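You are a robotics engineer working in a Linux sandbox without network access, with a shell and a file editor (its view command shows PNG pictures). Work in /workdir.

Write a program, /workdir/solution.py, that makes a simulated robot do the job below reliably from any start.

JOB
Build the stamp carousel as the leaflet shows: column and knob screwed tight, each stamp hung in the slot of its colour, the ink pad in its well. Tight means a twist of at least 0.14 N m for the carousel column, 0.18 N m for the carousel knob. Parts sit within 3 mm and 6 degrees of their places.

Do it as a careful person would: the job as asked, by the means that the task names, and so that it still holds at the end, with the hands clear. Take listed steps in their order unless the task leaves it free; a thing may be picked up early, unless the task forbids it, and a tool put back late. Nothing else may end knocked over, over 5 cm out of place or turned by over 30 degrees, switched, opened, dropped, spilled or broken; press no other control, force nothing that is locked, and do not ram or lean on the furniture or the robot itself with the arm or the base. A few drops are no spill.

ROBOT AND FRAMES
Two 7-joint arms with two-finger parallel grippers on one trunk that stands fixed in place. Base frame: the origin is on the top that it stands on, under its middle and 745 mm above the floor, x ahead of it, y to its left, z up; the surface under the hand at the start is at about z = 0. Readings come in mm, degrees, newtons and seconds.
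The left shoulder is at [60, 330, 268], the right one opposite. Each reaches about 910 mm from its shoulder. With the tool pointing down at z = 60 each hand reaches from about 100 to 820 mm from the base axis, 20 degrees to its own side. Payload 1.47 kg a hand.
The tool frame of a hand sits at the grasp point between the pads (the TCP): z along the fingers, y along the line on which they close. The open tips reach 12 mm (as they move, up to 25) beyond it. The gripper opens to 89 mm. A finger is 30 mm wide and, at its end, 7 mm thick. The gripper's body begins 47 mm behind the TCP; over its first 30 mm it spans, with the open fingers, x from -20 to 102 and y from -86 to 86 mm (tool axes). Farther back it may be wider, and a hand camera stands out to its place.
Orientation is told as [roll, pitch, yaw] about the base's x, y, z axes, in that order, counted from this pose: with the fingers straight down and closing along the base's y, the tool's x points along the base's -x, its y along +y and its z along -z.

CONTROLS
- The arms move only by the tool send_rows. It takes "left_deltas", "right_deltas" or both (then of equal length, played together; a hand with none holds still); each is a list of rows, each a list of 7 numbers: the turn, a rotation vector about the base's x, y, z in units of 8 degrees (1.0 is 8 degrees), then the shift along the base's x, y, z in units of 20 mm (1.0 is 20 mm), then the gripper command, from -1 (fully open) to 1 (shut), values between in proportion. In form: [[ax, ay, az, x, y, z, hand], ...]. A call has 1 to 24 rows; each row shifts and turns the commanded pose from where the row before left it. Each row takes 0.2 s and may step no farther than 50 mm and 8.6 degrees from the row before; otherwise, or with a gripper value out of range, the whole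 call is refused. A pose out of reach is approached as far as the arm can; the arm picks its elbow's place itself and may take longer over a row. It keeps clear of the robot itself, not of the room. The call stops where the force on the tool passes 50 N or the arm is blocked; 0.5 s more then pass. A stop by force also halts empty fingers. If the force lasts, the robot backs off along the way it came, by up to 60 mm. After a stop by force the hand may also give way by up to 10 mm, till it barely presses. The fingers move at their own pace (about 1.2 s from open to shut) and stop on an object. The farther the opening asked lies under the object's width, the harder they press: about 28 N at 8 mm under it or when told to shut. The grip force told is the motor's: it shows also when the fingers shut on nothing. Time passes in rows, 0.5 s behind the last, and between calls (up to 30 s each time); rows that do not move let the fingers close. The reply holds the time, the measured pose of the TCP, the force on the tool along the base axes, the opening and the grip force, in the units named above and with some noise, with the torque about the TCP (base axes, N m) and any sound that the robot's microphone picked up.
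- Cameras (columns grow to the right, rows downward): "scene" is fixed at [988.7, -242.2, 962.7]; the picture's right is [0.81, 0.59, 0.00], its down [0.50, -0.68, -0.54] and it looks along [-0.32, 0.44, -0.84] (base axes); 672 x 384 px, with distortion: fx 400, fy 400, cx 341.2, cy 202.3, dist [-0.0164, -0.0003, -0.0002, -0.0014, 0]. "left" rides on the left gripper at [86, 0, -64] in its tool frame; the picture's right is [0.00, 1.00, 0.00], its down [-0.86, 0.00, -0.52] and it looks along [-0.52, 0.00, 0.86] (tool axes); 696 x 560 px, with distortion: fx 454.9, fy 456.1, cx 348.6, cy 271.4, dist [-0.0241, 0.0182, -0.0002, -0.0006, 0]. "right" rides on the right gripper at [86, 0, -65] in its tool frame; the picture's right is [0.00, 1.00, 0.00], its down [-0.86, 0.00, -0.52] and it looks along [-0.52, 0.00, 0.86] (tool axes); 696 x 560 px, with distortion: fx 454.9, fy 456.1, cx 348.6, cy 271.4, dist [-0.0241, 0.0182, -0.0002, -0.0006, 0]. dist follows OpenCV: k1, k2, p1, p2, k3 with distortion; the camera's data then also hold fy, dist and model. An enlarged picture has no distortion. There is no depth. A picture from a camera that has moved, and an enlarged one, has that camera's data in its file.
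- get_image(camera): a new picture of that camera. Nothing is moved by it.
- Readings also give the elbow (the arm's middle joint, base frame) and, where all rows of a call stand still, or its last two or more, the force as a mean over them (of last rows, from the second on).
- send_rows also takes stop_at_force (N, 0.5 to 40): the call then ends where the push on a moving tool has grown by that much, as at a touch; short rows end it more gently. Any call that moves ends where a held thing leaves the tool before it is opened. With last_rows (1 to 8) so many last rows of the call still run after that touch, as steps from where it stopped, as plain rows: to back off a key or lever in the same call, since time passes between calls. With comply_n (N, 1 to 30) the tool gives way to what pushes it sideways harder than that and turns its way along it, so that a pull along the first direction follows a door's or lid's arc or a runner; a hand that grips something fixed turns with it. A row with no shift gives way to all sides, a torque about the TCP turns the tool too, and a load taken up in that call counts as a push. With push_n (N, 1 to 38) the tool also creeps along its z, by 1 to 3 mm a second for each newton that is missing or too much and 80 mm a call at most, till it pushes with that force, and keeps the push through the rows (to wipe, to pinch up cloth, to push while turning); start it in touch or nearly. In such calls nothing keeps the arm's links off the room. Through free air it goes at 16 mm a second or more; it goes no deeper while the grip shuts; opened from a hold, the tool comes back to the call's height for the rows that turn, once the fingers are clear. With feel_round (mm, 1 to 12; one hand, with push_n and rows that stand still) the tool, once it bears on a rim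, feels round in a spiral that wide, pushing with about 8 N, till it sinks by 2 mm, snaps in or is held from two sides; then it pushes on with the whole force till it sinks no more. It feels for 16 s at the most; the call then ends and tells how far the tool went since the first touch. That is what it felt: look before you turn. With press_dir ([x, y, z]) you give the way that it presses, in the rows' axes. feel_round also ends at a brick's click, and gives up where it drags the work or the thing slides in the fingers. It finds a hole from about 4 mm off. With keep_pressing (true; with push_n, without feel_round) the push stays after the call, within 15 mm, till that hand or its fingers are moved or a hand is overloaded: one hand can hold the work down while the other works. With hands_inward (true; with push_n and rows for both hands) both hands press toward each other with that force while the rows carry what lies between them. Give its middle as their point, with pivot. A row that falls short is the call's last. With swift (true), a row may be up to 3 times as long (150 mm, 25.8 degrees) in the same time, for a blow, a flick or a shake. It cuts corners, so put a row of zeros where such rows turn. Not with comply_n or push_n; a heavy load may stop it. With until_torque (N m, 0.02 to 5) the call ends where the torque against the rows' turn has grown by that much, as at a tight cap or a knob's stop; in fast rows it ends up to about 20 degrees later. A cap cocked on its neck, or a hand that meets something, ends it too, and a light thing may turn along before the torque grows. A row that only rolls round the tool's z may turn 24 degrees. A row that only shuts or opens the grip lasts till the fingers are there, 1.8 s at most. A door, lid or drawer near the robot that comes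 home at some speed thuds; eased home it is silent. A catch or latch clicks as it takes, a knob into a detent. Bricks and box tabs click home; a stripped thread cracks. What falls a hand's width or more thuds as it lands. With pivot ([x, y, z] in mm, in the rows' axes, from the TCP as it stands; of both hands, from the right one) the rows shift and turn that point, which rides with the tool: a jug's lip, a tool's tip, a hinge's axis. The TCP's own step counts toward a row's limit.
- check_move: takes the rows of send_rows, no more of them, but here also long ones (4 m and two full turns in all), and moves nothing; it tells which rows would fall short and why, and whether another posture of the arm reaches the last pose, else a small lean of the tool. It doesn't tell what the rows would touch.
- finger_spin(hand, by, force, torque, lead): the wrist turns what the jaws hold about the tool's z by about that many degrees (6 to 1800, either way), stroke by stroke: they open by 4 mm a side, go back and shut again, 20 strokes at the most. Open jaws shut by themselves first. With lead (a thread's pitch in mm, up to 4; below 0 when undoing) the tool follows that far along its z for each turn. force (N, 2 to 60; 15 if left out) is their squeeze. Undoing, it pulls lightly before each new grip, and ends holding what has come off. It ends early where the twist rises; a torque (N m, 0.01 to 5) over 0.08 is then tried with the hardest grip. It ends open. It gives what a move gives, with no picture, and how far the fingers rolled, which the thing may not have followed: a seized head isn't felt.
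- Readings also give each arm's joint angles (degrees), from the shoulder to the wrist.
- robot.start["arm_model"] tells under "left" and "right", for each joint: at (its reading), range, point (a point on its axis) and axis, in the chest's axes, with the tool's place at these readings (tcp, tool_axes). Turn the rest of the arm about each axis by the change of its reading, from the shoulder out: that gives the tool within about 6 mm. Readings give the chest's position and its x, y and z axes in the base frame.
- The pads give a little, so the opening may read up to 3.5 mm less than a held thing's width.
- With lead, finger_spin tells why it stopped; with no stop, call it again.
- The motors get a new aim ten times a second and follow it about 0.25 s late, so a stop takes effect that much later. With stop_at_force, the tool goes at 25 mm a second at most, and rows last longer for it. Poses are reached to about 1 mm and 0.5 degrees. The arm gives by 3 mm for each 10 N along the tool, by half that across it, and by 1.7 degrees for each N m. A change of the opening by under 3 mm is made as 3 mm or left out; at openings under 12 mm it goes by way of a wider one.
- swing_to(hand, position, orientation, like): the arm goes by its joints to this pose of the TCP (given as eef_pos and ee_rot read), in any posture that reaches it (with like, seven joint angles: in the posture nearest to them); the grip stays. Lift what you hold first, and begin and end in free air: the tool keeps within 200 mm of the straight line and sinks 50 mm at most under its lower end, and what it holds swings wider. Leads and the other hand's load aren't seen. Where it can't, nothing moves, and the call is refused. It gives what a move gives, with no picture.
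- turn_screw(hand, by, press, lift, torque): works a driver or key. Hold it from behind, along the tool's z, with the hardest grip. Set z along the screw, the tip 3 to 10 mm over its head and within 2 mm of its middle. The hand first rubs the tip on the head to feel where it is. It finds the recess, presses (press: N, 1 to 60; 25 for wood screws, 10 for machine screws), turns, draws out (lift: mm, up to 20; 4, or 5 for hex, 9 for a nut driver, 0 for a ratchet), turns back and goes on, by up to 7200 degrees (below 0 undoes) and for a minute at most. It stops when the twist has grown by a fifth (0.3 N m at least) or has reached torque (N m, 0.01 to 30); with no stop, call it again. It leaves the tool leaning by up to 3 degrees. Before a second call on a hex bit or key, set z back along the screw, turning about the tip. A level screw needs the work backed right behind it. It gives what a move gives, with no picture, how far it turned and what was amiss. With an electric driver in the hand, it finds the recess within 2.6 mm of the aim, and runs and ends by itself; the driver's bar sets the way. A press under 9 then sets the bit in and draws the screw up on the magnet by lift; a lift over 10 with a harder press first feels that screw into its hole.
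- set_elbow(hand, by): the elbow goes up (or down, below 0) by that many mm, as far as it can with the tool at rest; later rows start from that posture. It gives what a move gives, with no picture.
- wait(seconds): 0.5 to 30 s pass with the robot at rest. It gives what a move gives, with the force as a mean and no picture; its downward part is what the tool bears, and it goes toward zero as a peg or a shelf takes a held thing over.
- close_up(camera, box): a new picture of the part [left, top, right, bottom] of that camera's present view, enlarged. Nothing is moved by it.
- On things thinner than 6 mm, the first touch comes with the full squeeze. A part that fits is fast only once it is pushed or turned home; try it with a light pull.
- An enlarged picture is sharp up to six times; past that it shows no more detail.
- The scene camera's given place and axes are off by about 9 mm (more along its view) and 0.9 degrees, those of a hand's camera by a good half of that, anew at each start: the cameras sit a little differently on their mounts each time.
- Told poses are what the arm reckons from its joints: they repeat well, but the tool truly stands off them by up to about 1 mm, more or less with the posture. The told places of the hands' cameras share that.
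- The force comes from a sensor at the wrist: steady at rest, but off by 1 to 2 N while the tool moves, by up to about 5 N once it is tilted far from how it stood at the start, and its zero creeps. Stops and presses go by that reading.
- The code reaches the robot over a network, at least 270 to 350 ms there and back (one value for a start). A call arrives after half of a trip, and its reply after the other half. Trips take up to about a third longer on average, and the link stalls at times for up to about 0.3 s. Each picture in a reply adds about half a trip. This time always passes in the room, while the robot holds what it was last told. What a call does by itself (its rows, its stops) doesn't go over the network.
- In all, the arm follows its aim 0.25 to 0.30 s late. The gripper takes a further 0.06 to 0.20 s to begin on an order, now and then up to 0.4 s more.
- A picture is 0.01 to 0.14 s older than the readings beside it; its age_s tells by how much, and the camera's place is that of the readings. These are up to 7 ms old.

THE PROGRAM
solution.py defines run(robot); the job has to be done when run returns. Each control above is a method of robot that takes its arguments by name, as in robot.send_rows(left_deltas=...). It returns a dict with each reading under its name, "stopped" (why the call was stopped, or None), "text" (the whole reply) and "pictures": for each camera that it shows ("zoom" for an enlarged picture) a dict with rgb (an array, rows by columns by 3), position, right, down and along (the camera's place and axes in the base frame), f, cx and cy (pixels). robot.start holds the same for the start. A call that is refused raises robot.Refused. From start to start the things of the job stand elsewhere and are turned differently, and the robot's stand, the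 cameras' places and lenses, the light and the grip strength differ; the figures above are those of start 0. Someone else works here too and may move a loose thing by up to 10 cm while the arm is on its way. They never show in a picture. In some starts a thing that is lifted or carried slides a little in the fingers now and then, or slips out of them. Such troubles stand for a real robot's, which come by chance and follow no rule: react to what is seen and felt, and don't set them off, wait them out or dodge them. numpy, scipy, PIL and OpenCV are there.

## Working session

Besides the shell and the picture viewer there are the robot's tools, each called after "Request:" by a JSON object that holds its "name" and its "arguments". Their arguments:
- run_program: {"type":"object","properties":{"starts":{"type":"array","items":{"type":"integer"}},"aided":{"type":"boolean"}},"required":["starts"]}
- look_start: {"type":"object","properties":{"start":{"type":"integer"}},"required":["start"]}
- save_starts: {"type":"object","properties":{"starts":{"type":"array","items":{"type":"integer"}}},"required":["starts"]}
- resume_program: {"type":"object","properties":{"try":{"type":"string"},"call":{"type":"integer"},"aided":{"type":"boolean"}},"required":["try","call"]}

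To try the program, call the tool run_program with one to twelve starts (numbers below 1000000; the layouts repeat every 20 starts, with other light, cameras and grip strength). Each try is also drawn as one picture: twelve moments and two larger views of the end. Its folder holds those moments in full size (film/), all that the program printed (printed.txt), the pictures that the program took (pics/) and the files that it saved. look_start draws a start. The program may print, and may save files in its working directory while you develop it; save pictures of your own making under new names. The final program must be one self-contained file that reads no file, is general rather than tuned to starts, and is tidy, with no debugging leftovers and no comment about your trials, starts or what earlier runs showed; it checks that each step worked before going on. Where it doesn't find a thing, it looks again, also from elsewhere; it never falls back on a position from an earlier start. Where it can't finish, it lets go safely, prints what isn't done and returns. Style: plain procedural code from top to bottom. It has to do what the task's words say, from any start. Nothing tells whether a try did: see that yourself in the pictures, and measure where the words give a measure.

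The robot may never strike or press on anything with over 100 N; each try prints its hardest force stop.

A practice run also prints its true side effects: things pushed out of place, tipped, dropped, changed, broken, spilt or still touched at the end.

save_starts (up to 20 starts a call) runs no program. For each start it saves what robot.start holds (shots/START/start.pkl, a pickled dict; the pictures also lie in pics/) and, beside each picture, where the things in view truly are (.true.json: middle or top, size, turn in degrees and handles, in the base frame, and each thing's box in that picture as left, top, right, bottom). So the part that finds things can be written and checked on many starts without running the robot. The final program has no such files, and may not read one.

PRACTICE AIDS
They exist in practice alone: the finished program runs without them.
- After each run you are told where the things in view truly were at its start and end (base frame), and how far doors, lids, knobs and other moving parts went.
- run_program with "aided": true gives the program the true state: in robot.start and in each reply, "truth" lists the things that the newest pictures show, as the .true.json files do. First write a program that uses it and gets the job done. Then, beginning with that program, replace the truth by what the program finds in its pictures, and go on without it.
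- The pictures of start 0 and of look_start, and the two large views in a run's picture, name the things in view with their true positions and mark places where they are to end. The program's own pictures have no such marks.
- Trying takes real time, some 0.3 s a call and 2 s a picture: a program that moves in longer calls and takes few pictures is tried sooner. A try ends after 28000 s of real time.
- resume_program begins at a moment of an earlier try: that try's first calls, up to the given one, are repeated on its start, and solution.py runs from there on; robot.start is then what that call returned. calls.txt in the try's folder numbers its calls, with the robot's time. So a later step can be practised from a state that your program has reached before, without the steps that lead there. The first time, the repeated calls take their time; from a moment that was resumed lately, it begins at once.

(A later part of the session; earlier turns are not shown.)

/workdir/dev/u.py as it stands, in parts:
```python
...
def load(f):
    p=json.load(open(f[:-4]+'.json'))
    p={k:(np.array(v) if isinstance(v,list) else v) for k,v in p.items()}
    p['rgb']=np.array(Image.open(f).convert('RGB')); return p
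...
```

View /workdir/runs/020_start15/film.png

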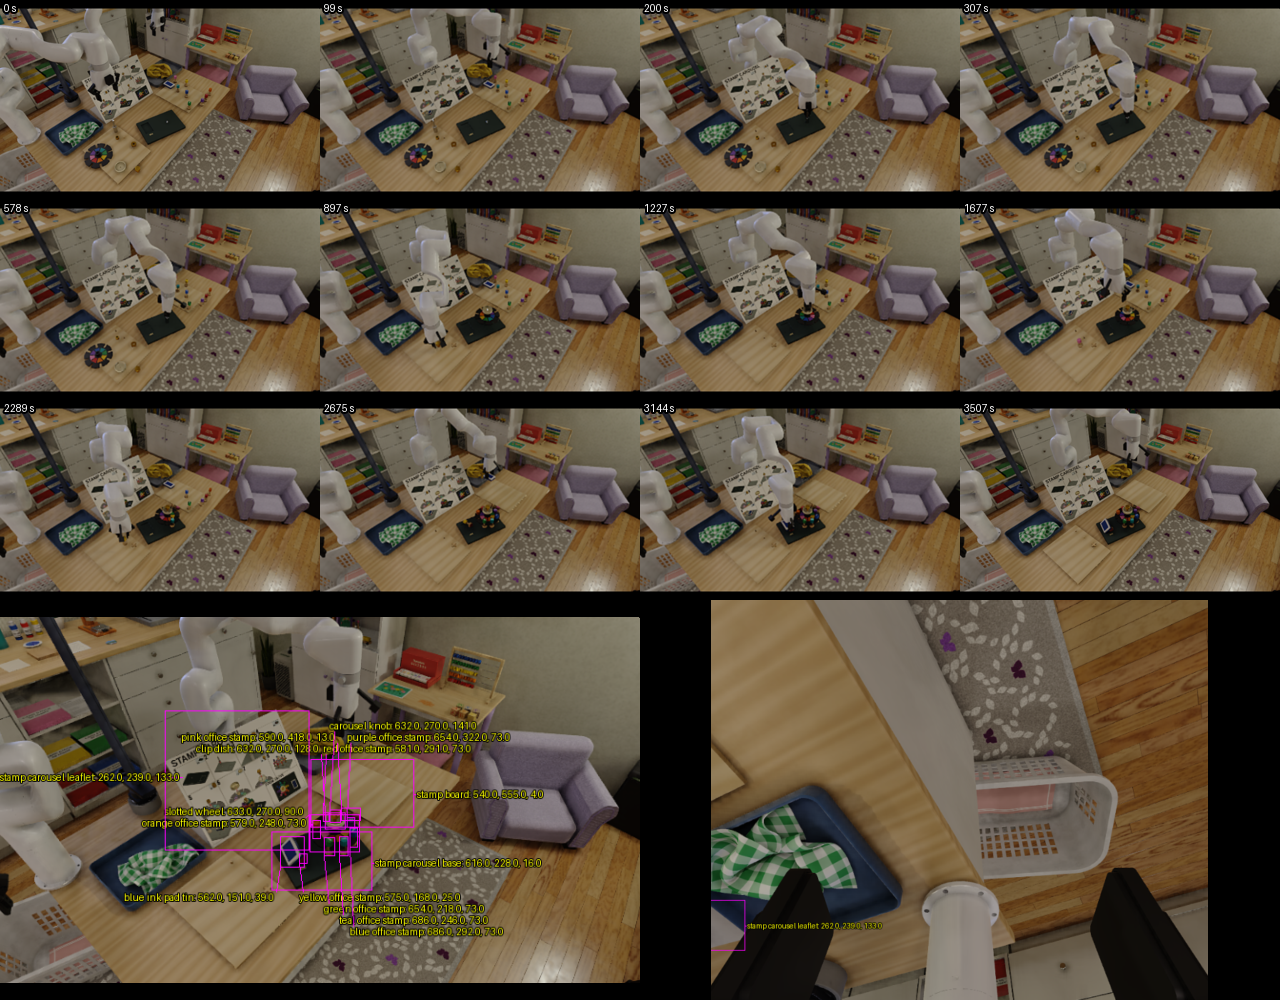

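```bash
cd /workdir && cat > lg.sh <<'E'
#!/bin/bash
# lg.sh RUN from to [extra-exclude]
awk -v a=$2 -v b=$3 '$1+0>=a && $1+0<=b' runs/$1/out.txt | grep -v -E "  at |torque grew|changed by as much${4:+|$4}" | sed 's/ stamp//g' | cut -c1-${W:-210}
E
chmod +x lg.sh; ./lg.sh 020_start15 217 720 'stroke|found'
```

```text
245 435s twists [0.0 16.6 23.3] rest 0.02 0.01 T[633.0, 269.0, 78.0] y50.0 t0
247 437s in place? <column [632.7 267.2 20.8] t0.5>55 y-112.0> 0.79 0.75 1.44 [-1.1 -0.9 2.8] E[0.0 -1.3 2.3] t0 y50.0
247 437s TROUBLE the column is not screwed down
251 446s in place? <column [633.2 268.6 19.6] t0.4>-16 y-112.0> 0.85 0.75 0.75 [-0.6 0.5 1.6] E[0.6 -0.5 1.1] t0 y50.0
312 547s twists [0.0 14.7 23.9] rest 0.00 -0.01 T[633.0, 269.0, 78.0] y48.0 t0
314 549s in place? <column [632.6 267.8 20.6] t0.3>37 y-112.1> 0.88 0.75 1.20 [-1.2 -0.3 2.6] E[-0.1 -1.0 2.1] t0 y48.0
314 549s TROUBLE the column is not screwed down
318 558s in place? <column [633.2 268.7 19.5] t0.3>-24 y-112.0> 0.89 0.75 0.79 [-0.6 0.6 1.5] E[0.5 -0.4 1.0] t0 y48.0
389 678s twists [0.0 22.5] rest 0.00 0.02 T[633.0, 269.0, 78.0] y48.0 t0
391 680s in place? <column [632.4 267.6 18.8] t0.8>52 y-112.0> 0.77 0.75 1.48 [-1.4 -0.5 0.8] E[-0.1 -0.7 0.3] t0 y48.0
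391 680s plan ring direct left [0 8 30 3] 0 2.09 [589.2 20.9 45.3] [120.00 [0.0 0.1 -0.0]]
394 687s seen <ring [589.4 20.0 17.6] t0.0>-65 y0.3> 1.15 was <ring [589.1 20.9 19.5] t0.1>-19 y0.3> E[-0.6 -0.1 0.6] t0 y0.0
397 694s gripped ring 0.00 28.90 27.90
401 701s held <ring [-0.5 0.1 25.7] t179.8>-3 y-60.7> 0.99 was <ring [-0.4 -0.0 26.1] t179.8>-128 y-60.7> E[-0.1 -0.7 0.7] t0 y49.0
401 701s column <column [632.8 268.7 18.0] t0.0>-32 y-112.0> 0.93 [-1.0 0.5 -50.0]
404 712s lowered 5.28 0.78 [0.1 -0.3 0.7] E[-0.2 -0.5 0.8] t0 y51.0
408 717s in place? <ring [633.1 268.2 69.2] t0.5>-20 y-112.1> 1.00 0.75 1.36 [-0.7 0.1 1.2] E[0.1 -0.8 1.2] t0 y51.0
408 717s plan wheel direct left [6 28 24 8] 0 2.32 [489.2 -147.3 42.4] [-135.00 [-0.2 -0.3 0.0]]
411 723s seen <wheel [488.7 -148.3 8.3] t0.5>-132 y18.0> 1.15 was <wheel [489.4 -147.4 8.5] t0.3>148 y18.4> E[-0.4 -0.4 0.3] t0 y18.0
414 731s gripped wheel 0.00 22.80 27.60
418 740s held <wheel [0.2 0.3 33.9] t179.7>172 y26.6> 0.83 was <wheel [-0.2 0.3 34.9] t179.8>-160 y26.9> E[-0.1 -0.3 1.4] t0 y-112.0
421 747s lowered 49.76 45.26 [-0.5 -0.3 0.3] E[-0.7 -0.9 1.3] t1 y-111.0
422 763s    >> send_rows the left tool went since the first touch: [-1.7, 0.6, -0.4] | stopped in row 4 (left hand): it sank and bears again, or is held from two sides; the commanded pose is now the measured on
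423 764s lowered 5.46 0.96 [0.2 0.0 0.5] E[-0.7 -1.3 1.0] t0 y-110.0
427 769s in place? <wheel [631.3 269.5 76.4] t0.4>97 y-109.8> 0.93 0.87 2.81 [-2.4 1.3 0.4] E[-0.7 -0.5 0.4] t0 y-110.0
429 773s in place? <wheel [631.8 269.3 76.0] t0.4>-172 y-109.8> 0.88 0.94 2.24 [-1.9 1.1 -0.0] E[-0.3 -0.8 -0.0] t0 y-110.0
429 773s plan sleeve direct left [0 16 20 5] 0 1.53 [482.0 -7.6 37.9] [135.00 [-0.1 0.0 0.0]]
432 777s seen <sleeve [481.4 -8.0 8.2] t0.1>125 y-5.5> 1.00 was <sleeve [482.0 -7.7 9.9] t0.1>89 y-0.3> E[-0.7 0.0 0.2] t0 y179.0
435 785s gripped sleeve 0.00 19.90 28.40
439 792s held <sleeve [0.5 0.3 27.8] t179.7>-126 y-39.8> 0.99 was <sleeve [0.5 0.0 28.3] t179.6>-133 y-39.8> E[-0.1 -0.7 1.0] t0 y-148.0
439 792s column <column [632.2 269.1 18.0] t0.0>-154 y-112.0> 0.83 [-1.6 1.0 -86.0]
441 799s lowered 5.29 0.79 [0.1 -0.5 0.7] E[0.1 -1.0 0.8] t0 y-148.0
445 803s in place? <sleeve [632.5 269.0 105.2] t0.3>-7 y-112.0> 0.97 0.34 1.96 [-1.3 0.9 1.2] E[-0.5 -1.0 1.2] t0 y-148.0
445 803s plan dish direct left [0 14 58 4] 12 4.69 [632.5 -116.1 35.0] [134.97 [-8.5 -8.9 0.0]]
448 808s seen <dish [634.4 -120.3 9.4] t0.1>-147 y-3.5> 0.98 was <dish [635.2 -118.7 9.5] t0.4>-179 y-2.7> E[-0.6 -0.3 1.4] t0 y79.0
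451 816s gripped dish 0.00 56.80 27.60
455 824s held <dish [-1.7 0.2 25.8] t168.1>-0 y-42.1> 0.97 was <dish [-1.8 0.6 25.8] t167.9>-0 y-42.1> E[-0.0 -0.8 1.6] t0 y112.0
455 824s column <column [633.8 268.1 18.0] t0.0>-72 y-112.0> 0.00 [-0.0 0.0 -103.0]
456 824s base <base [615.5 227.5 -0.0] t0.0>-70 y-111.5> 0.96 [-1.4 1.1 0.0]
459 830s lowered 21.71 17.21 [0.3 -0.3 0.5] E[-0.2 -0.8 1.2] t0 y112.0
460 839s    >> send_rows the left tool went since the first touch: [-2.8, 1.9, -16.0] | stopped in row 4 (left hand): it sank and bears again, or is held from two sides; the commanded pose is now the measured o
461 840s lowered 5.67 1.17 [-0.2 -0.2 0.6] E[0.2 -0.3 1.2] t1 y112.0
465 845s in place? <dish [632.5 269.8 122.5] t0.3>179 y-111.4> 0.98 0.88 1.67 [0.5 0.5 1.5] E[-0.6 -0.2 1.5] t0 y112.0
465 845s plan knob relay right [20 31 27.40 8.50] 15 0.85 [710.2 -73.3 42.9] [-165.02 [3.9 -13.9 0.0]]
469 855s seen <knob [712.2 -73.6 -5.6] t0.8>-13 y-3.9> 1.00 was <knob [713.9 -72.2 1.6] t0.6>-1 y-0.1> E[-1.6 0.4 -5.6] t0 y-127.0
472 862s gripped knob 0.00 27.60 27.90
474 865s rest <knob [528.0 -38.0 0.0] t0.0>99 y81.1> 3.85 [-80.00 [14.9 2.4 -0.0]]
476 871s held <knob [-3.9 -0.2 35.9] t166.3>-0 y19.0> 0.84 was <knob [-7.6 -0.1 41.5] t164.9>1 y19.5> E[-0.7 0.3 0.3] t1 y-42.0
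478 876s touch 15.50 <knob [528.5 -38.1 8.7] t0.1>-165 y81.3> [0.0 -0.5 0.7]
481 880s plan knob direct left [20 31 27.40 8.50] 0 0.00 [528.4 -38.1 50.5] [165.00 [0.0 -0.1 0.0]]
482 882s    >> set_elbow right hand out of reach, approached as far as the arm can: row 1
486 891s seen <knob [527.8 -39.0 6.3] t0.9>172 y81.1> 1.12 was <knob [528.5 -38.1 8.7] t0.1>-165 y81.3> E[-1.4 0.0 -1.7] t0 y-42.0
489 899s gripped knob 0.00 27.60 27.70
493 906s held <knob [-0.6 0.4 40.4] t179.5>-58 y-96.2> 0.90 was <knob [-0.5 0.3 42.3] t179.8>72 y-96.1> E[-0.2 -0.8 0.5] t1 y-39.0
493 906s column <column [632.0 269.2 18.0] t0.0>-155 y-111.5> 0.75 [-0.1 -0.2 -107.0]
496 912s lowered 9.83 5.33 [-0.3 -0.3 0.6] E[-1.0 -0.3 0.3] t1 y-39.0
497 915s    >> send_rows the left tool went since the first touch: [-1.1, 0.4, -5.3] | stopped in row 4 (left hand): it sank and bears again, or is held from two sides; the commanded pose is now the measured on
498 917s lowered 4.63 0.13 [0.0 -0.6 0.7] E[-0.9 -0.6 0.1] t0 y-39.0
502 921s in place? <knob [632.2 269.1 130.3] t1.5>163 y-111.4> 0.97 0.93 0.31 [0.2 -0.2 5.3] E[-0.2 -0.8 -0.7] t0 y-39.0
593 1078s    >> send_rows left hand out of reach, approached as far as the arm can: row 6 (row 6: joint 7 at its end (1 is at the shoulder); short by 0.0 mm and 3.0 degrees) | the left upper arm leant on someth
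594 1079s    >> send_rows the left upper arm leant on something, up to 20 N
595 1080s    >> send_rows the left upper arm leant on something, up to 15 N
597 1083s    >> send_rows the left upper arm leant on something, up to 17 N
599 1085s    >> send_rows the left upper arm leant on something, up to 14 N
601 1088s    >> send_rows the left upper arm leant on something, up to 9 N
625 1118s    >> send_rows left hand out of reach, approached as far as the arm can: row 3 (row 3: joint 7 at its end (1 is at the shoulder); short by 0.0 mm and 14.0 degrees) | the left upper arm leant on somet
626 1120s    >> send_rows stopped in row 1 (left hand): the held thing left the tool; the commanded pose is now the measured one
657 1179s TROUBLE the knob does not get snug
662 1189s in place? <knob [632.7 268.7 124.0] t2.6>155 y-111.5> 0.98 0.95 1.39 [0.7 -0.6 -1.0] E[0.0 -0.9 -1.0] t0 y-47.0
```

```bash
cd /workdir && ./lg.sh 020_start15 503 600 'found' | cut -c1-150 | head -48; grep -E "^(50[3-9]|51[0-9]) " runs/020_start15/out.txt | grep ' at ' | cut -c1-200
```

```text
509 938s stroke 268.00 -0.03 [632.0 269.3 171.9] [0.5 -0.4 0.5] T[632.0, 270.0, 146.0] y41.0 t0
515 950s stroke 267.70 -0.00 [632.1 269.5 170.9] [0.6 -0.8 0.0] T[632.0, 270.0, 145.0] y121.0 t0
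521 963s stroke 267.80 0.03 [632.5 269.7 169.7] [3.1 0.1 -0.1] T[632.0, 270.0, 145.0] y-159.0 t0
527 975s stroke 266.80 -0.03 [632.2 269.4 169.4] [0.6 -1.0 0.1] T[632.0, 270.0, 144.0] y-79.0 t0
533 987s stroke 266.50 -0.03 [632.2 269.6 168.4] [0.9 -1.0 0.2] T[632.0, 270.0, 143.0] y1.0 t0
539 999s stroke 266.10 -0.02 [632.0 269.2 167.4] [1.4 -0.9 0.1] T[632.0, 270.0, 142.0] y81.0 t0
545 1011s stroke 266.80 -0.03 [631.7 268.9 166.8] [1.0 -0.6 0.0] T[632.0, 270.0, 141.0] y161.0 t0
551 1023s stroke 196.50 0.02 [632.5 268.9 166.3] [2.5 -1.7 -0.1] T[632.0, 270.0, 141.0] y-37.0 t0
553 1026s stroke 216.50 -0.07 [632.1 270.3 166.2] [-0.2 2.3 0.4] T[632.0, 270.0, 141.0] y-33.0 t0
555 1028s stroke 236.50 -0.10 [632.4 267.5 166.3] [1.8 -3.0 0.2] T[632.0, 270.0, 141.0] y-38.0 t0
557 1030s stroke 256.50 -0.05 [632.3 267.8 166.3] [1.1 -0.5 0.1] T[632.0, 270.0, 141.0] y-41.0 t0
559 1033s stroke 276.50 -0.11 [632.3 267.3 166.3] [1.5 -2.3 -0.2] T[632.0, 270.0, 141.0] y-42.0 t0
565 1042s stroke 20.00 -0.09 [632.7 269.0 166.1] [1.9 0.2 0.3] T[632.0, 270.0, 141.0] y-39.0 t0
567 1044s stroke 40.00 -0.11 [633.0 268.6 166.1] [2.1 -1.7 -0.2] T[632.0, 270.0, 141.0] y-43.0 t0
569 1047s stroke 60.00 -0.06 [632.4 269.3 166.0] [1.0 -1.1 0.0] T[632.0, 270.0, 141.0] y-35.0 t0
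571 1049s stroke 80.00 -0.06 [632.0 269.8 165.8] [-0.9 1.0 -0.2] T[632.0, 270.0, 141.0] y-32.0 t0
573 1052s stroke 100.00 -0.09 [632.7 268.2 166.0] [2.3 -2.8 -0.4] T[632.0, 270.0, 141.0] y-38.0 t0
575 1054s stroke 120.00 -0.07 [632.2 268.7 166.0] [2.2 -1.8 -0.1] T[632.0, 270.0, 141.0] y-42.0 t0
577 1056s stroke 140.00 -0.10 [632.3 268.6 165.9] [1.8 -2.2 0.1] T[632.0, 270.0, 141.0] y-43.0 t0
579 1059s stroke 160.00 -0.10 [632.0 270.1 165.9] [-1.3 1.5 0.7] T[632.0, 270.0, 141.0] y-35.0 t0
581 1061s stroke 180.00 -0.11 [632.2 267.9 166.1] [1.4 -3.2 -0.2] T[632.0, 270.0, 141.0] y-39.0 t0
583 1064s stroke 200.00 -0.06 [632.1 268.8 166.0] [1.8 -0.3 -0.1] T[632.0, 270.0, 141.0] y-42.0 t0
585 1066s stroke 220.00 -0.10 [632.0 268.1 166.0] [1.1 -2.7 -0.2] T[632.0, 270.0, 141.0] y-43.0 t0
587 1068s stroke 240.00 -0.09 [631.9 268.5 166.0] [1.8 -1.9 0.1] T[632.0, 270.0, 141.0] y-45.0 t0
589 1071s stroke 260.00 -0.04 [632.1 268.6 166.1] [1.7 -1.0 0.1] T[632.0, 270.0, 141.0] y-36.0 t0
591 1073s stroke 280.00 -0.08 [632.1 268.6 166.2] [0.5 -1.9 0.5] T[632.0, 270.0, 141.0] y-36.0 t0
593 1078s    >> send_rows left hand out of reach, approached as far as the arm can: row 6 (row 6: joint 7 at its end (1 is at the shoulder); short by 
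594 1079s    >> send_rows the left upper arm leant on something, up to 20 N
595 1080s    >> send_rows the left upper arm leant on something, up to 15 N
597 1083s    >> send_rows the left upper arm leant on something, up to 17 N
597 1083s stroke 20.00 -0.07 [631.7 270.4 170.4] [1.0 0.7 -2.5] T[632.0, 270.0, 141.0] y-40.0 t0
599 1085s    >> send_rows the left upper arm leant on something, up to 14 N
599 1085s stroke 40.00 -0.11 [632.0 270.3 170.9] [0.7 0.7 -0.8] T[632.0, 270.0, 141.0] y-43.0 t0
503 926s   at left [632.0 269.4 247.2] [-46.05 [0.0 -0.0 0.0]] err [-0.1 -0.2 1.4] j [15.4 20.3 -11.3 87.7 4.1 72.5 137.4] est [19.94 72.06 140.00]
```

```bash
cd /workdir && ./lg.sh 020_start15 662 1130 'found|stroke' | cut -c1-190
```

```text
662 1189s in place? <knob [632.7 268.7 124.0] t2.6>155 y-111.5> 0.98 0.95 1.39 [0.7 -0.6 -1.0] E[0.0 -0.9 -1.0] t0 y-47.0
761 1322s    >> send_rows left hand out of reach, approached as far as the arm can: row 8 (row 8: joint 7 at its end (1 is at the shoulder); short by 0.0 mm and 7.0 degrees) | the left upper
762 1323s    >> send_rows the left upper arm leant on something, up to 19 N
763 1324s    >> send_rows the left upper arm leant on something, up to 37 N
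765 1327s    >> send_rows the left upper arm leant on something, up to 18 N
767 1329s    >> send_rows the left upper arm leant on something, up to 11 N
769 1332s    >> send_rows the left upper arm leant on something, up to 5 N
793 1362s    >> send_rows left hand out of reach, approached as far as the arm can: row 4 (row 4: joint 7 at its end (1 is at the shoulder); short by 0.0 mm and 16.0 degrees) | the left uppe
828 1423s    >> send_rows stopped in row 1 (left hand): the held thing left the tool; the commanded pose is now the measured one
908 1555s twists [0.0 24.0 25.0 22.0 29.0] rest -0.02 -0.03 T[632.0, 270.0, 141.0] y-66.0 t0
910 1557s in place? <knob [632.3 269.7 122.7] t3.0>-63 y-111.2> 0.96 0.95 2.35 [0.2 0.3 -2.3] E[0.6 -1.1 -2.3] t0 y-66.0
910 1557s plan pink direct left [38 59 22 7.50] 0 0.21 [416.7 649.2 74.4] [-105.00 [-0.5 0.1 0.0]]
911 1560s    >> set_elbow left hand out of reach, approached as far as the arm can: row 1
914 1564s seen <pink [416.7 648.7 8.8] t0.1>89 y0.3> 1.17 was <pink [416.6 648.6 8.4] t0.5>79 y0.3> E[0.7 -0.2 0.8] t0 y174.0
917 1571s gripped pink 0.00 21.70 27.90
921 1580s held <pink [0.3 -0.7 67.7] t179.0>150 y74.5> 0.77 was <pink [0.5 -0.1 67.0] t179.6>-36 y74.6> E[-0.0 0.2 -0.6] t1 y35.0
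921 1580s wheel <wheel [630.2 270.2 76.0] t0.4>-168 y-104.7> 0.27 E[-1.9 0.2 -0.0] t0 y42.0
921 1580s TROUBLE the wheel is not where it was
922 1583s rest <pink [480.0 -102.0 0.0] t0.0>170 y-114.5> 2.96 [140.00 [0.2 1.0 -0.0]]
924 1587s held <pink [0.2 -0.3 67.3] t179.0>132 y74.5> 0.88 was <pink [0.3 -0.7 67.7] t179.0>150 y74.5> E[-0.4 -0.2 -0.3] t1 y59.0
926 1593s touch 14.00 <pink [479.9 -101.6 8.3] t0.2>-24 y-114.5> [0.4 -0.5 0.9]
937 1613s in place? <pink [605.5 321.9 43.0] t0.7>-94 y115.6> 0.24 0.00 0.92 [-0.0 -0.9 0.1] E[125.4 423.5 35.0] t0 y59.0
939 1617s in place? <pink [605.4 322.1 43.0] t0.6>-42 y115.6> 0.10 0.00 0.78 [-0.1 -0.8 0.1] E[125.6 423.8 35.0] t0 y59.0
942 1625s in place? <pink [605.9 321.9 42.6] t0.9>-94 y115.6> 0.16 0.00 1.01 [0.4 -0.9 -0.2] E[125.9 423.5 34.6] t0 y59.0
942 1625s plan pink direct left [38 59 22 7.50] 0 0.00 [480.1 -101.7 74.3] [150.00 [0.1 0.2 -0.0]]
945 1629s seen <pink [479.8 -102.0 7.9] t0.0>-146 y-114.5> 1.20 was <pink [479.9 -101.6 8.3] t0.2>-24 y-114.5> E[-0.3 -0.0 -0.1] t0 y59.0
948 1637s gripped pink 0.00 22.00 28.00
953 1647s held <pink [-0.2 1.1 66.5] t179.2>-103 y84.6> 0.85 was <pink [-0.4 1.1 67.5] t179.6>-92 y84.6> E[0.7 -0.7 1.0] t1 y-155.0
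953 1647s wheel <wheel [630.6 270.5 76.0] t0.6>-175 y-108.6> 0.32 E[-1.6 0.5 -0.0] t0 y42.0
953 1647s TROUBLE the wheel is not where it was
954 1650s rest <pink [532.0 -30.0 0.0] t0.0>63 y-124.6> 3.31 [140.00 [0.7 -0.4 0.0]]
957 1657s held <pink [-0.4 0.7 68.0] t178.8>-156 y84.6> 0.78 was <pink [-0.2 1.1 66.5] t179.2>-103 y84.6> E[-0.5 0.2 -0.8] t0 y49.0
959 1663s touch 14.20 <pink [532.0 -30.2 7.7] t0.1>-43 y-124.7> [0.3 -0.9 0.5]
970 1683s in place? <pink [605.6 321.9 42.9] t0.7>-88 y115.7> 0.25 0.00 0.74 [0.2 -0.7 0.1] E[72.6 351.5 34.9] t0 y49.0
972 1687s in place? <pink [606.1 322.0 42.8] t0.4>35 y115.7> 0.12 0.00 0.95 [0.8 -0.6 -0.1] E[73.3 352.1 34.8] t0 y49.0
975 1695s in place? <pink [605.7 321.8 42.6] t1.0>-73 y115.7> 0.19 0.00 0.89 [0.4 -0.8 -0.2] E[72.9 351.3 34.6] t0 y49.0
975 1695s plan pink direct left [38 59 22 7.50] 0 0.00 [532.1 -30.3 73.6] [135.00 [0.1 0.1 -0.0]]
978 1699s seen <pink [532.5 -30.2 8.2] t0.0>-128 y-124.7> 1.18 was <pink [532.0 -30.2 7.7] t0.1>-43 y-124.7> E[-0.5 -0.2 0.2] t0 y49.0
981 1706s gripped pink 0.00 22.00 27.70
986 1717s held <pink [-0.8 1.0 66.3] t179.2>-114 y80.0> 0.84 was <pink [-0.6 0.3 66.6] t179.7>-110 y80.0> E[1.0 -0.9 -0.2] t1 y-151.0
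986 1717s wheel <wheel [630.9 270.4 76.0] t0.1>-114 y-107.6> 0.22 E[-1.2 0.4 -0.0] t0 y42.0
986 1717s TROUBLE the wheel is not where it was
987 1720s rest <pink [546.0 466.0 0.0] t0.0>174 y-20.0> 3.45 [-120.00 [0.1 0.8 -0.0]]
989 1723s held <pink [-1.0 0.9 67.1] t179.0>-142 y80.1> 0.81 was <pink [-0.8 1.0 66.3] t179.2>-114 y80.0> E[0.3 -0.7 -0.2] t0 y154.0
991 1728s touch 14.70 <pink [546.3 465.1 7.8] t0.2>24 y-19.9> [0.1 -1.1 1.1]
1002 1747s in place? <pink [605.5 322.0 42.7] t0.4>-113 y115.7> 0.29 0.00 0.61 [-0.1 -0.6 -0.1] E[59.4 -144.2 34.7] t0 y154.0
1004 1752s in place? <pink [605.6 321.8 43.2] t0.7>43 y115.7> 0.13 0.00 0.85 [-0.0 -0.8 0.3] E[59.8 -143.9 35.2] t0 y154.0
1007 1759s in place? <pink [606.1 321.7 42.7] t0.8>-90 y115.7> 0.16 0.00 1.03 [0.5 -0.9 -0.2] E[60.1 -144.7 34.7] t0 y154.0
1007 1759s plan pink direct left [38 59 22 7.50] 0 0.00 [546.4 465.1 73.7] [-150.00 [-0.1 0.1 0.0]]
1010 1765s seen <pink [546.2 466.0 8.3] t0.1>-27 y-20.6> 1.19 was <pink [546.3 465.1 7.8] t0.2>24 y-19.9> E[0.2 -0.0 0.3] t0 y154.0
1013 1772s gripped pink 0.00 21.70 27.60
1017 1780s held <pink [-0.4 0.0 66.6] t179.8>155 y50.7> 0.82 was <pink [-0.7 -0.2 67.1] t179.9>19 y50.8> E[0.6 -0.3 -0.2] t0 y-121.0
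1017 1780s wheel <wheel [631.1 270.6 76.0] t0.2>109 y-107.5> 0.68 E[-0.9 0.7 -0.0] t0 y42.0
1019 1781s held <pink [-0.3 0.1 66.9] t179.7>109 y50.7> 0.84 was <pink [-0.4 0.0 66.6] t179.8>155 y50.7> E[0.4 -0.3 -0.0] t0 y-119.0
1019 1781s wheel <wheel [631.2 270.7 76.0] t0.3>98 y-108.5> 0.71 E[-0.8 0.8 -0.0] t0 y42.0
1022 1786s held <pink [-0.0 0.2 66.8] t179.5>119 y50.7> 0.82 was <pink [-0.3 0.1 66.9] t179.7>109 y50.7> E[0.3 -0.4 0.3] t0 y-120.0
1022 1786s wheel <wheel [631.7 270.0 76.0] t0.2>-25 y-106.5> 0.56 E[-0.3 -0.0 0.0] t0 y42.0
1024 1788s held <pink [-0.2 0.2 66.5] t179.5>124 y50.8> 0.79 was <pink [-0.0 0.2 66.8] t179.5>119 y50.7> E[-0.0 -0.3 0.6] t1 y-118.0
1024 1788s wheel <wheel [631.8 269.2 76.0] t0.6>-59 y-100.2> 0.70 E[-0.1 -0.9 0.0] t0 y42.0
1026 1789s held <pink [0.0 0.1 66.7] t179.4>123 y50.8> 0.81 was <pink [-0.2 0.2 66.5] t179.5>124 y50.8> E[0.5 0.2 0.7] t0 y-112.0
1026 1789s wheel <wheel [631.9 269.1 76.1] t0.5>-55 y-100.0> 0.66 E[0.0 -1.0 0.1] t0 y42.0
1029 1795s slid 20.66 <pink [587.2 333.8 54.1] t0.0>-24 y74.7> <pink [598.7 316.6 43.6] t0.0>0 y125.0>
1031 1797s held <pink [1.9 0.4 66.8] t176.8>174 y50.9> 0.76 was <pink [0.0 0.1 66.7] t179.4>123 y50.8> E[0.4 -0.3 -0.1] t2 y-112.0
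1031 1797s wheel <wheel [632.7 269.2 76.1] t1.0>-56 y-99.3> 0.68 E[0.8 -0.0 0.1] t0 y43.0
1034 1802s slid 21.02 <pink [586.6 333.1 54.7] t0.3>-169 y75.0> <pink [598.8 316.3 44.1] t0.0>0 y125.7>
1036 1804s held <pink [3.8 0.1 67.2] t174.2>176 y51.0> 0.78 was <pink [1.9 0.4 66.8] t176.8>174 y50.9> E[0.6 -0.4 0.2] t2 y-111.0
1036 1804s wheel <wheel [632.9 269.2 76.1] t1.3>-73 y-99.0> 0.59 E[-0.0 -0.1 0.1] t0 y43.0
1039 1810s slid 20.80 <pink [587.1 333.4 54.2] t0.5>-95 y75.0> <pink [598.8 316.1 44.3] t0.0>0 y126.0>
1040 1812s TROUBLE the pink does not go into its slot
1041 1814s rest <pink [528.0 -44.0 0.0] t0.0>144 y-90.8> 3.97 [140.00 [3.4 4.7 -0.0]]
1044 1822s held <pink [5.9 -0.1 66.3] t171.8>176 y50.9> 0.73 was <pink [3.8 0.1 67.2] t174.2>176 y51.0> E[-0.8 -0.5 0.1] t1 y83.0
1046 1828s touch 14.80 <pink [528.0 -43.7 8.6] t0.3>164 y-90.3> [0.3 -0.7 0.8]
1051 1835s in place? <pink [598.8 315.7 44.7] t0.8>-54 y126.0> 0.17 0.00 0.51 [0.0 -0.4 0.3] E[71.1 358.4 36.7] t0 y84.0
1053 1840s in place? <pink [601.9 314.8 44.1] t2.3>178 y126.0> 0.27 0.00 3.43 [3.1 -1.4 -0.3] E[72.7 357.8 36.0] t0 y84.0
1056 1847s in place? <pink [599.2 316.1 44.2] t0.2>-16 y126.0> 0.21 0.00 0.42 [0.4 -0.1 -0.1] E[71.3 359.0 36.2] t0 y84.0
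1056 1847s plan pink direct left [38 59 22 7.50] 0 0.00 [527.7 -43.6 74.6] [165.00 [-0.1 -0.3 0.0]]
1059 1852s seen <pink [528.3 -43.9 8.3] t0.5>172 y-90.1> 1.20 was <pink [528.0 -43.7 8.6] t0.3>164 y-90.3> E[-0.0 -0.8 0.3] t0 y84.0
1062 1859s gripped pink 0.00 21.70 27.50
1066 1867s held <pink [-1.1 -0.5 66.5] t179.2>123 y74.9> 0.84 was <pink [0.2 -0.2 66.1] t179.7>116 y74.9> E[-0.1 0.4 -1.0] t1 y45.0
1066 1867s wheel <wheel [633.0 269.2 76.1] t1.3>-75 y-99.0> 0.37 E[0.1 -0.1 0.1] t0 y42.0
1066 1867s TROUBLE the wheel is not where it was
1067 1869s rest <pink [528.0 -44.0 0.0] t0.0>-163 y-114.9> 3.80 [140.00 [-0.2 0.8 0.0]]
1069 1873s held <pink [-0.5 -0.0 66.2] t179.0>128 y74.9> 0.83 was <pink [-1.1 -0.5 66.5] t179.2>123 y74.9> E[-0.6 0.2 -0.4] t1 y59.0
1071 1879s touch 14.70 <pink [527.8 -43.6 8.1] t0.5>-65 y-115.1> [0.2 -0.5 1.0]
1086 1911s in place? <pink [599.3 315.4 43.8] t0.4>38 y126.0> 0.30 0.00 1.13 [0.8 -0.6 -0.6] E[71.4 358.5 35.8] t0 y59.0
1088 1915s in place? <pink [600.0 314.2 44.4] t1.0>163 y126.1> 0.23 0.00 2.35 [1.6 -1.8 0.0] E[71.5 357.3 36.4] t0 y59.0
1091 1923s in place? <pink [597.9 316.1 44.2] t0.6>58 y126.1> 0.24 0.00 0.61 [-0.6 0.2 -0.1] E[70.0 359.4 36.2] t0 y59.0
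1091 1923s plan pink direct left [38 59 22 7.50] 0 0.00 [528.1 -44.1 74.1] [120.00 [0.5 0.2 -0.0]]
1094 1927s seen <pink [527.5 -42.9 8.1] t0.1>-82 y-115.2> 1.18 was <pink [527.8 -43.6 8.1] t0.5>-65 y-115.1> E[-0.5 0.0 0.1] t0 y59.0
1097 1934s gripped pink 0.00 22.00 27.90
1101 1942s held <pink [0.7 0.6 67.3] t179.1>-150 y55.5> 0.84 was <pink [0.3 1.2 66.6] t179.8>-28 y55.5> E[-0.2 0.2 -0.5] t1 y65.0
1101 1942s wheel <wheel [632.8 269.2 76.1] t1.3>-74 y-99.3> 0.42 E[-0.1 -0.1 0.1] t0 y42.0
1104 1947s held <pink [0.3 0.7 67.1] t179.3>-151 y55.5> 0.82 was <pink [0.7 0.6 67.3] t179.1>-150 y55.5> E[-0.8 -0.3 -0.2] t1 y64.0
1104 1947s wheel <wheel [632.8 269.2 76.1] t1.3>-74 y-99.3> 0.00 E[-0.1 -0.1 0.1] t0 y42.0
1104 1947s TROUBLE the wheel is not where it was
1114 1973s plan teal direct left [38 59 22 7.50] 0 0.01 [500.6 567.8 74.0] [-180.00 [-0.1 0.2 0.0]]
1117 1977s seen <teal [500.7 567.6 7.8] t0.4>175 y-5.5> 1.10 was <teal [500.4 567.7 8.0] t0.2>34 y-7.0> E[0.5 -0.4 -0.2] t0 y-106.0
1120 1985s gripped teal 0.00 21.70 27.90
1124 1993s held <teal [-0.6 0.4 65.2] t179.8>-66 y5.8> 0.86 was <teal [-0.4 0.5 66.4] t179.8>-91 y5.8> E[-0.3 -1.1 0.4] t0 y-116.0
1124 1993s wheel <wheel [632.8 269.4 76.1] t1.5>-74 y-96.0> 0.53 E[-0.1 0.1 0.1] t0 y42.0
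1126 1995s held <teal [-0.8 0.4 65.8] t179.9>-135 y5.8> 0.86 was <teal [-0.6 0.4 65.2] t179.8>-66 y5.8> E[-0.0 -0.4 -0.0] t0 y-112.0
1126 1995s wheel <wheel [632.9 269.2 76.1] t1.7>-73 y-96.3> 0.62 E[-0.0 -0.2 0.1] t0 y42.0
1129 1999s held <teal [-0.5 0.3 65.3] t179.9>-8 y5.8> 0.80 was <teal [-0.8 0.4 65.8] t179.9>-135 y5.8> E[0.5 -0.5 0.7] t1 y-112.0
1129 1999s wheel <wheel [632.3 269.3 76.1] t1.3>-96 y-93.2> 0.76 E[-0.7 0.0 0.1] t0 y42.0
```

```bash
cd /workdir && cat > tr.py <<'E'
"""tr.py RUN key [from to]: changes of a thing's true pose"""
import sys,pickle,numpy as np
L=pickle.load(open('/workdir/runs/%s/log.pkl'%sys.argv[1],'rb')); a,b=(int(sys.argv[3]),int(sys.argv[4])) if len(sys.argv)>3 else (0,1e9)
last=None; out=[]
for i,(n,k,rd,tr,p) in enumerate(L['log']):
    for t in tr or []:
        if sys.argv[2] in t['name'] and a<=i+1<=b:
            v=np.array([*t['centre'],t['yaw'],t['tilt']])
            if last is None or np.abs(v-last).max()>=float(sys.argv[5] if len(sys.argv)>5 else 2): out.append('%d:%s'%(i+1,' '.join('%d'%x for x in v))); last=v
print(' | '.join(out))
E
python3 tr.py 020_start15 'slotted wheel' 420 1200 4; python3 tr.py 020_start15 'clip dish' 460 1000 4;python3 tr.py 020_start7 'slotted wheel' 0 2000 4;  python3 tr.py 020_start7 'leaflet' 0 2000 2; python3 tr.py 020_start7 'stamp board' 0 2000 2; python3 tr.py 020_start15 'carousel base' 0 2000 1
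```

```text
420:634 269 133 -111 1 | 422:632 270 90 -110 0 | 550:632 270 90 -98 0 | 554:632 270 90 -106 0 | 556:632 270 90 -112 0 | 566:632 270 90 -120 0 | 568:632 270 90 -115 0 | 572:632 270 90 -122 0 | 574:632 270 90 -129 0 | 578:632 270 90 -125 0 | 580:632 270 90 -132 0 | 584:632 270 90 -139 0 | 588:632 270 90 -135 0 | 596:632 270 90 -141 0 | 598:632 270 90 -146 0 | 600:632 270 90 -151 0 | 602:632 270 90 -141 0 | 604:632 270 90 -154 0 | 606:632 270 90 -162 0 | 608:632 270 90 -167 0 | 610:632 270 90 -172 0 | 612:632 270 90 -164 0 | 614:632 270 90 -173 0 | 616:632 270 90 -178 0 | 618:632 270 90 176 0 | 620:632 270 90 171 0 | 622:632 270 90 167 0 | 674:632 270 90 163 0 | 694:632 270 90 158 0 | 704:632 270 90 162 0 | 706:632 270 90 155 0 | 724:632 270 90 151 0 | 732:632 270 90 157 0 | 734:632 270 90 149 0 | 764:632 270 90 155 0 | 766:632 270 90 146 0 | 768:632 270 90 139 0 | 770:632 270 90 147 0 | 772:632 270 90 134 0 | 774:632 270 90 126 0 | 776:632 270 90 119 0 | 778:632 270 90 113 0 | 780:632 270 90 121 0 | 782:632 270 90 109 0 | 784:632 270 90 105 0 | 786:632 270 90 98 0 | 788:632 270 90 107 0 | 790:632 270 90 101 0 | 798:632 270 90 92 0 | 800:632 270 90 81 0 | 856:632 269 90 89 0 | 864:632 269 90 83 0 | 866:632 270 90 74 0 | 868:632 270 90 66 0 | 870:632 270 90 62 0 | 874:632 270 90 68 0 | 876:632 270 90 60 0 | 878:632 270 90 53 0 | 880:632 270 90 47 0 | 898:632 270 90 42 0 | 1134:632 269 90 26 0
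460:632 270 128 112 1 | 550:632 270 128 125 0 | 556:632 270 128 121 0 | 568:632 270 128 125 0 | 574:632 270 128 119 0 | 578:632 270 128 125 0 | 580:632 270 128 121 0 | 584:632 270 128 117 0 | 588:632 270 128 124 0 | 596:632 270 128 120 0 | 600:632 270 128 116 0 | 602:632 270 128 130 0 | 604:632 270 128 122 0 | 608:632 270 128 118 0 | 612:632 270 128 129 0 | 614:632 270 128 125 0 | 618:632 270 128 120 0 | 622:632 270 128 116 0 | 674:632 270 128 112 0 | 704:632 270 128 118 0 | 706:632 270 128 112 0 | 708:632 270 128 116 0 | 712:632 270 128 112 0 | 718:632 270 128 117 0 | 720:632 270 128 112 0 | 732:632 270 128 119 0 | 734:632 270 128 112 0 | 764:632 270 128 125 0 | 768:632 270 128 118 0 | 770:632 270 128 132 0 | 772:632 270 128 123 0 | 778:632 270 128 118 0 | 780:632 270 128 130 0 | 782:632 270 128 122 0 | 786:632 270 128 117 0 | 788:632 270 128 129 0 | 790:632 270 128 124 0 | 800:632 270 128 112 0 | 816:632 270 128 116 0 | 820:632 270 128 112 0 | 856:632 270 128 124 0 | 862:632 270 128 129 0 | 864:632 270 128 125 0 | 866:632 270 128 121 0 | 868:632 270 128 116 0 | 874:632 270 128 126 0 | 876:632 270 128 121 0 | 880:632 270 128 115 0
1:503 -153 22 175 0 | 232:503 -153 52 173 0 | 233:504 -153 97 173 0 | 235:566 287 173 -132 0 | 238:566 287 112 -131 0 | 239:566 287 90 -132 0 | 379:566 287 90 -140 0 | 399:566 287 90 -146 0 | 403:566 287 90 -154 0 | 409:566 286 90 -147 0 | 411:566 286 90 -152 0 | 415:566 286 90 -160 0 | 423:566 286 90 -168 0 | 427:566 286 90 -163 0 | 429:566 286 90 -173 0 | 431:566 286 90 179 0 | 433:566 286 90 173 0 | 435:566 286 90 168 0 | 439:566 286 90 176 0 | 441:566 286 90 165 0 | 443:566 287 90 157 0 | 445:566 286 90 165 0 | 447:566 286 90 160 0 | 449:566 286 90 153 0 | 463:566 286 90 144 0 | 503:566 287 90 140 0 | 505:566 287 90 150 0 | 507:566 287 90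 141 0 | 509:566 287 90 131 0 | 511:566 287 90 125 0 | 515:566 287 90 130 0 | 519:566 287 90 119 0 | 521:566 287 90 115 0 | 527:566 287 90 111 0 | 539:566 287 90 107 0 | 541:566 287 90 102 0 | 545:566 287 90 98 0 | 547:566 287 90 107 0 | 587:565 287 90 103 0 | 603:566 287 90 99 0 | 652:565 287 90 107 0 | 654:565 287 90 102 0 | 656:566 287 90 110 0 | 658:566 287 90 105 0 | 660:566 287 90 97 0 | 662:566 287 90 91 0 | 664:566 287 90 98 0 | 668:566 287 90 90 0 | 672:566 287 90 83 0 | 676:566 287 90 87 0 | 678:566 287 90 81 0 | 708:566 287 90 72 0 | 785:566 287 90 76 0 | 787:566 287 90 72 0 | 789:566 287 90 68 0 | 791:566 287 90 79 0 | 793:566 287 90 71 0 | 795:566 287 90 62 0 | 797:566 287 90 57 0 | 801:566 287 90 53 0 | 805:566 287 90 48 0 | 817:566 287 90 57 0 | 819:566 287 90 48 0 | 821:566 287 90 42 0 | 823:566 287 90 51 0 | 825:566 287 90 42 0 | 827:566 287 90 33 0 | 829:566 287 90 29 0 | 831:566 287 90 22 0 | 833:566 287 90 32 0 | 835:566 287 90 23 0 | 837:566 287 90 15 0 | 839:566 287 90 9 0 | 841:566 287 90 5 0 | 853:566 287 90 1 0 | 855:566 287 90 -3 0 | 857:566 287 90 -8 0 | 859:566 287 90 2 0 | 861:566 287 90 -3 0 | 863:566 287 90 -10 0 | 865:566 287 90 -16 0 | 916:566 287 90 -20 0 | 918:566 287 90 -12 0 | 922:566 287 90 -18 0 | 924:566 287 90 -22 0 | 926:566 287 90 -29 0 | 930:566 287 90 -33 0 | 934:566 287 90 -38 0 | 952:566 287 90 -42 0 | 954:566 287 90 -46 0 | 958:566 287 90 -39 0 | 960:566 287 90 -50 0 | 962:566 287 90 -56 0 | 964:566 287 90 -62 0 | 966:566 287 90 -66 0 | 968:566 287 90 -57 0 | 970:566 287 90 -61 0 | 972:566 287 90 -69 0 | 1086:566 287 90 -61 0 | 1088:566 287 90 -70 0 | 1090:566 287 90 -78 0 | 1094:566 287 90 -86 0 | 1098:566 287 90 -79 0 | 1100:566 287 90 -83 0 | 1104:566 287 90 -95 0 | 1106:566 287 90 -87 0 | 1108:566 287 90 -92 0 | 1110:566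 287 90 -105 0 | 1116:566 287 90 -100 0 | 1118:566 287 90 -106 0 | 1120:566 287 90 -112 0 | 1122:566 287 90 -116 0 | 1124:566 287 90 -104 0 | 1126:566 287 90 -117 0 | 1128:566 287 90 -124 0 | 1130:566 287 90 -116 0 | 1132:566 287 90 -120 0 | 1170:566 286 90 -124 0 | 1174:566 287 90 -132 0 | 1176:566 287 90 -137 0 | 1184:566 287 90 -127 0 | 1186:566 287 90 -137 0 | 1188:566 287 90 -148 0


1:617 227 16 -112 0 | 232:616 227 16 -112 0 | 422:616 228 16 -111 0
```

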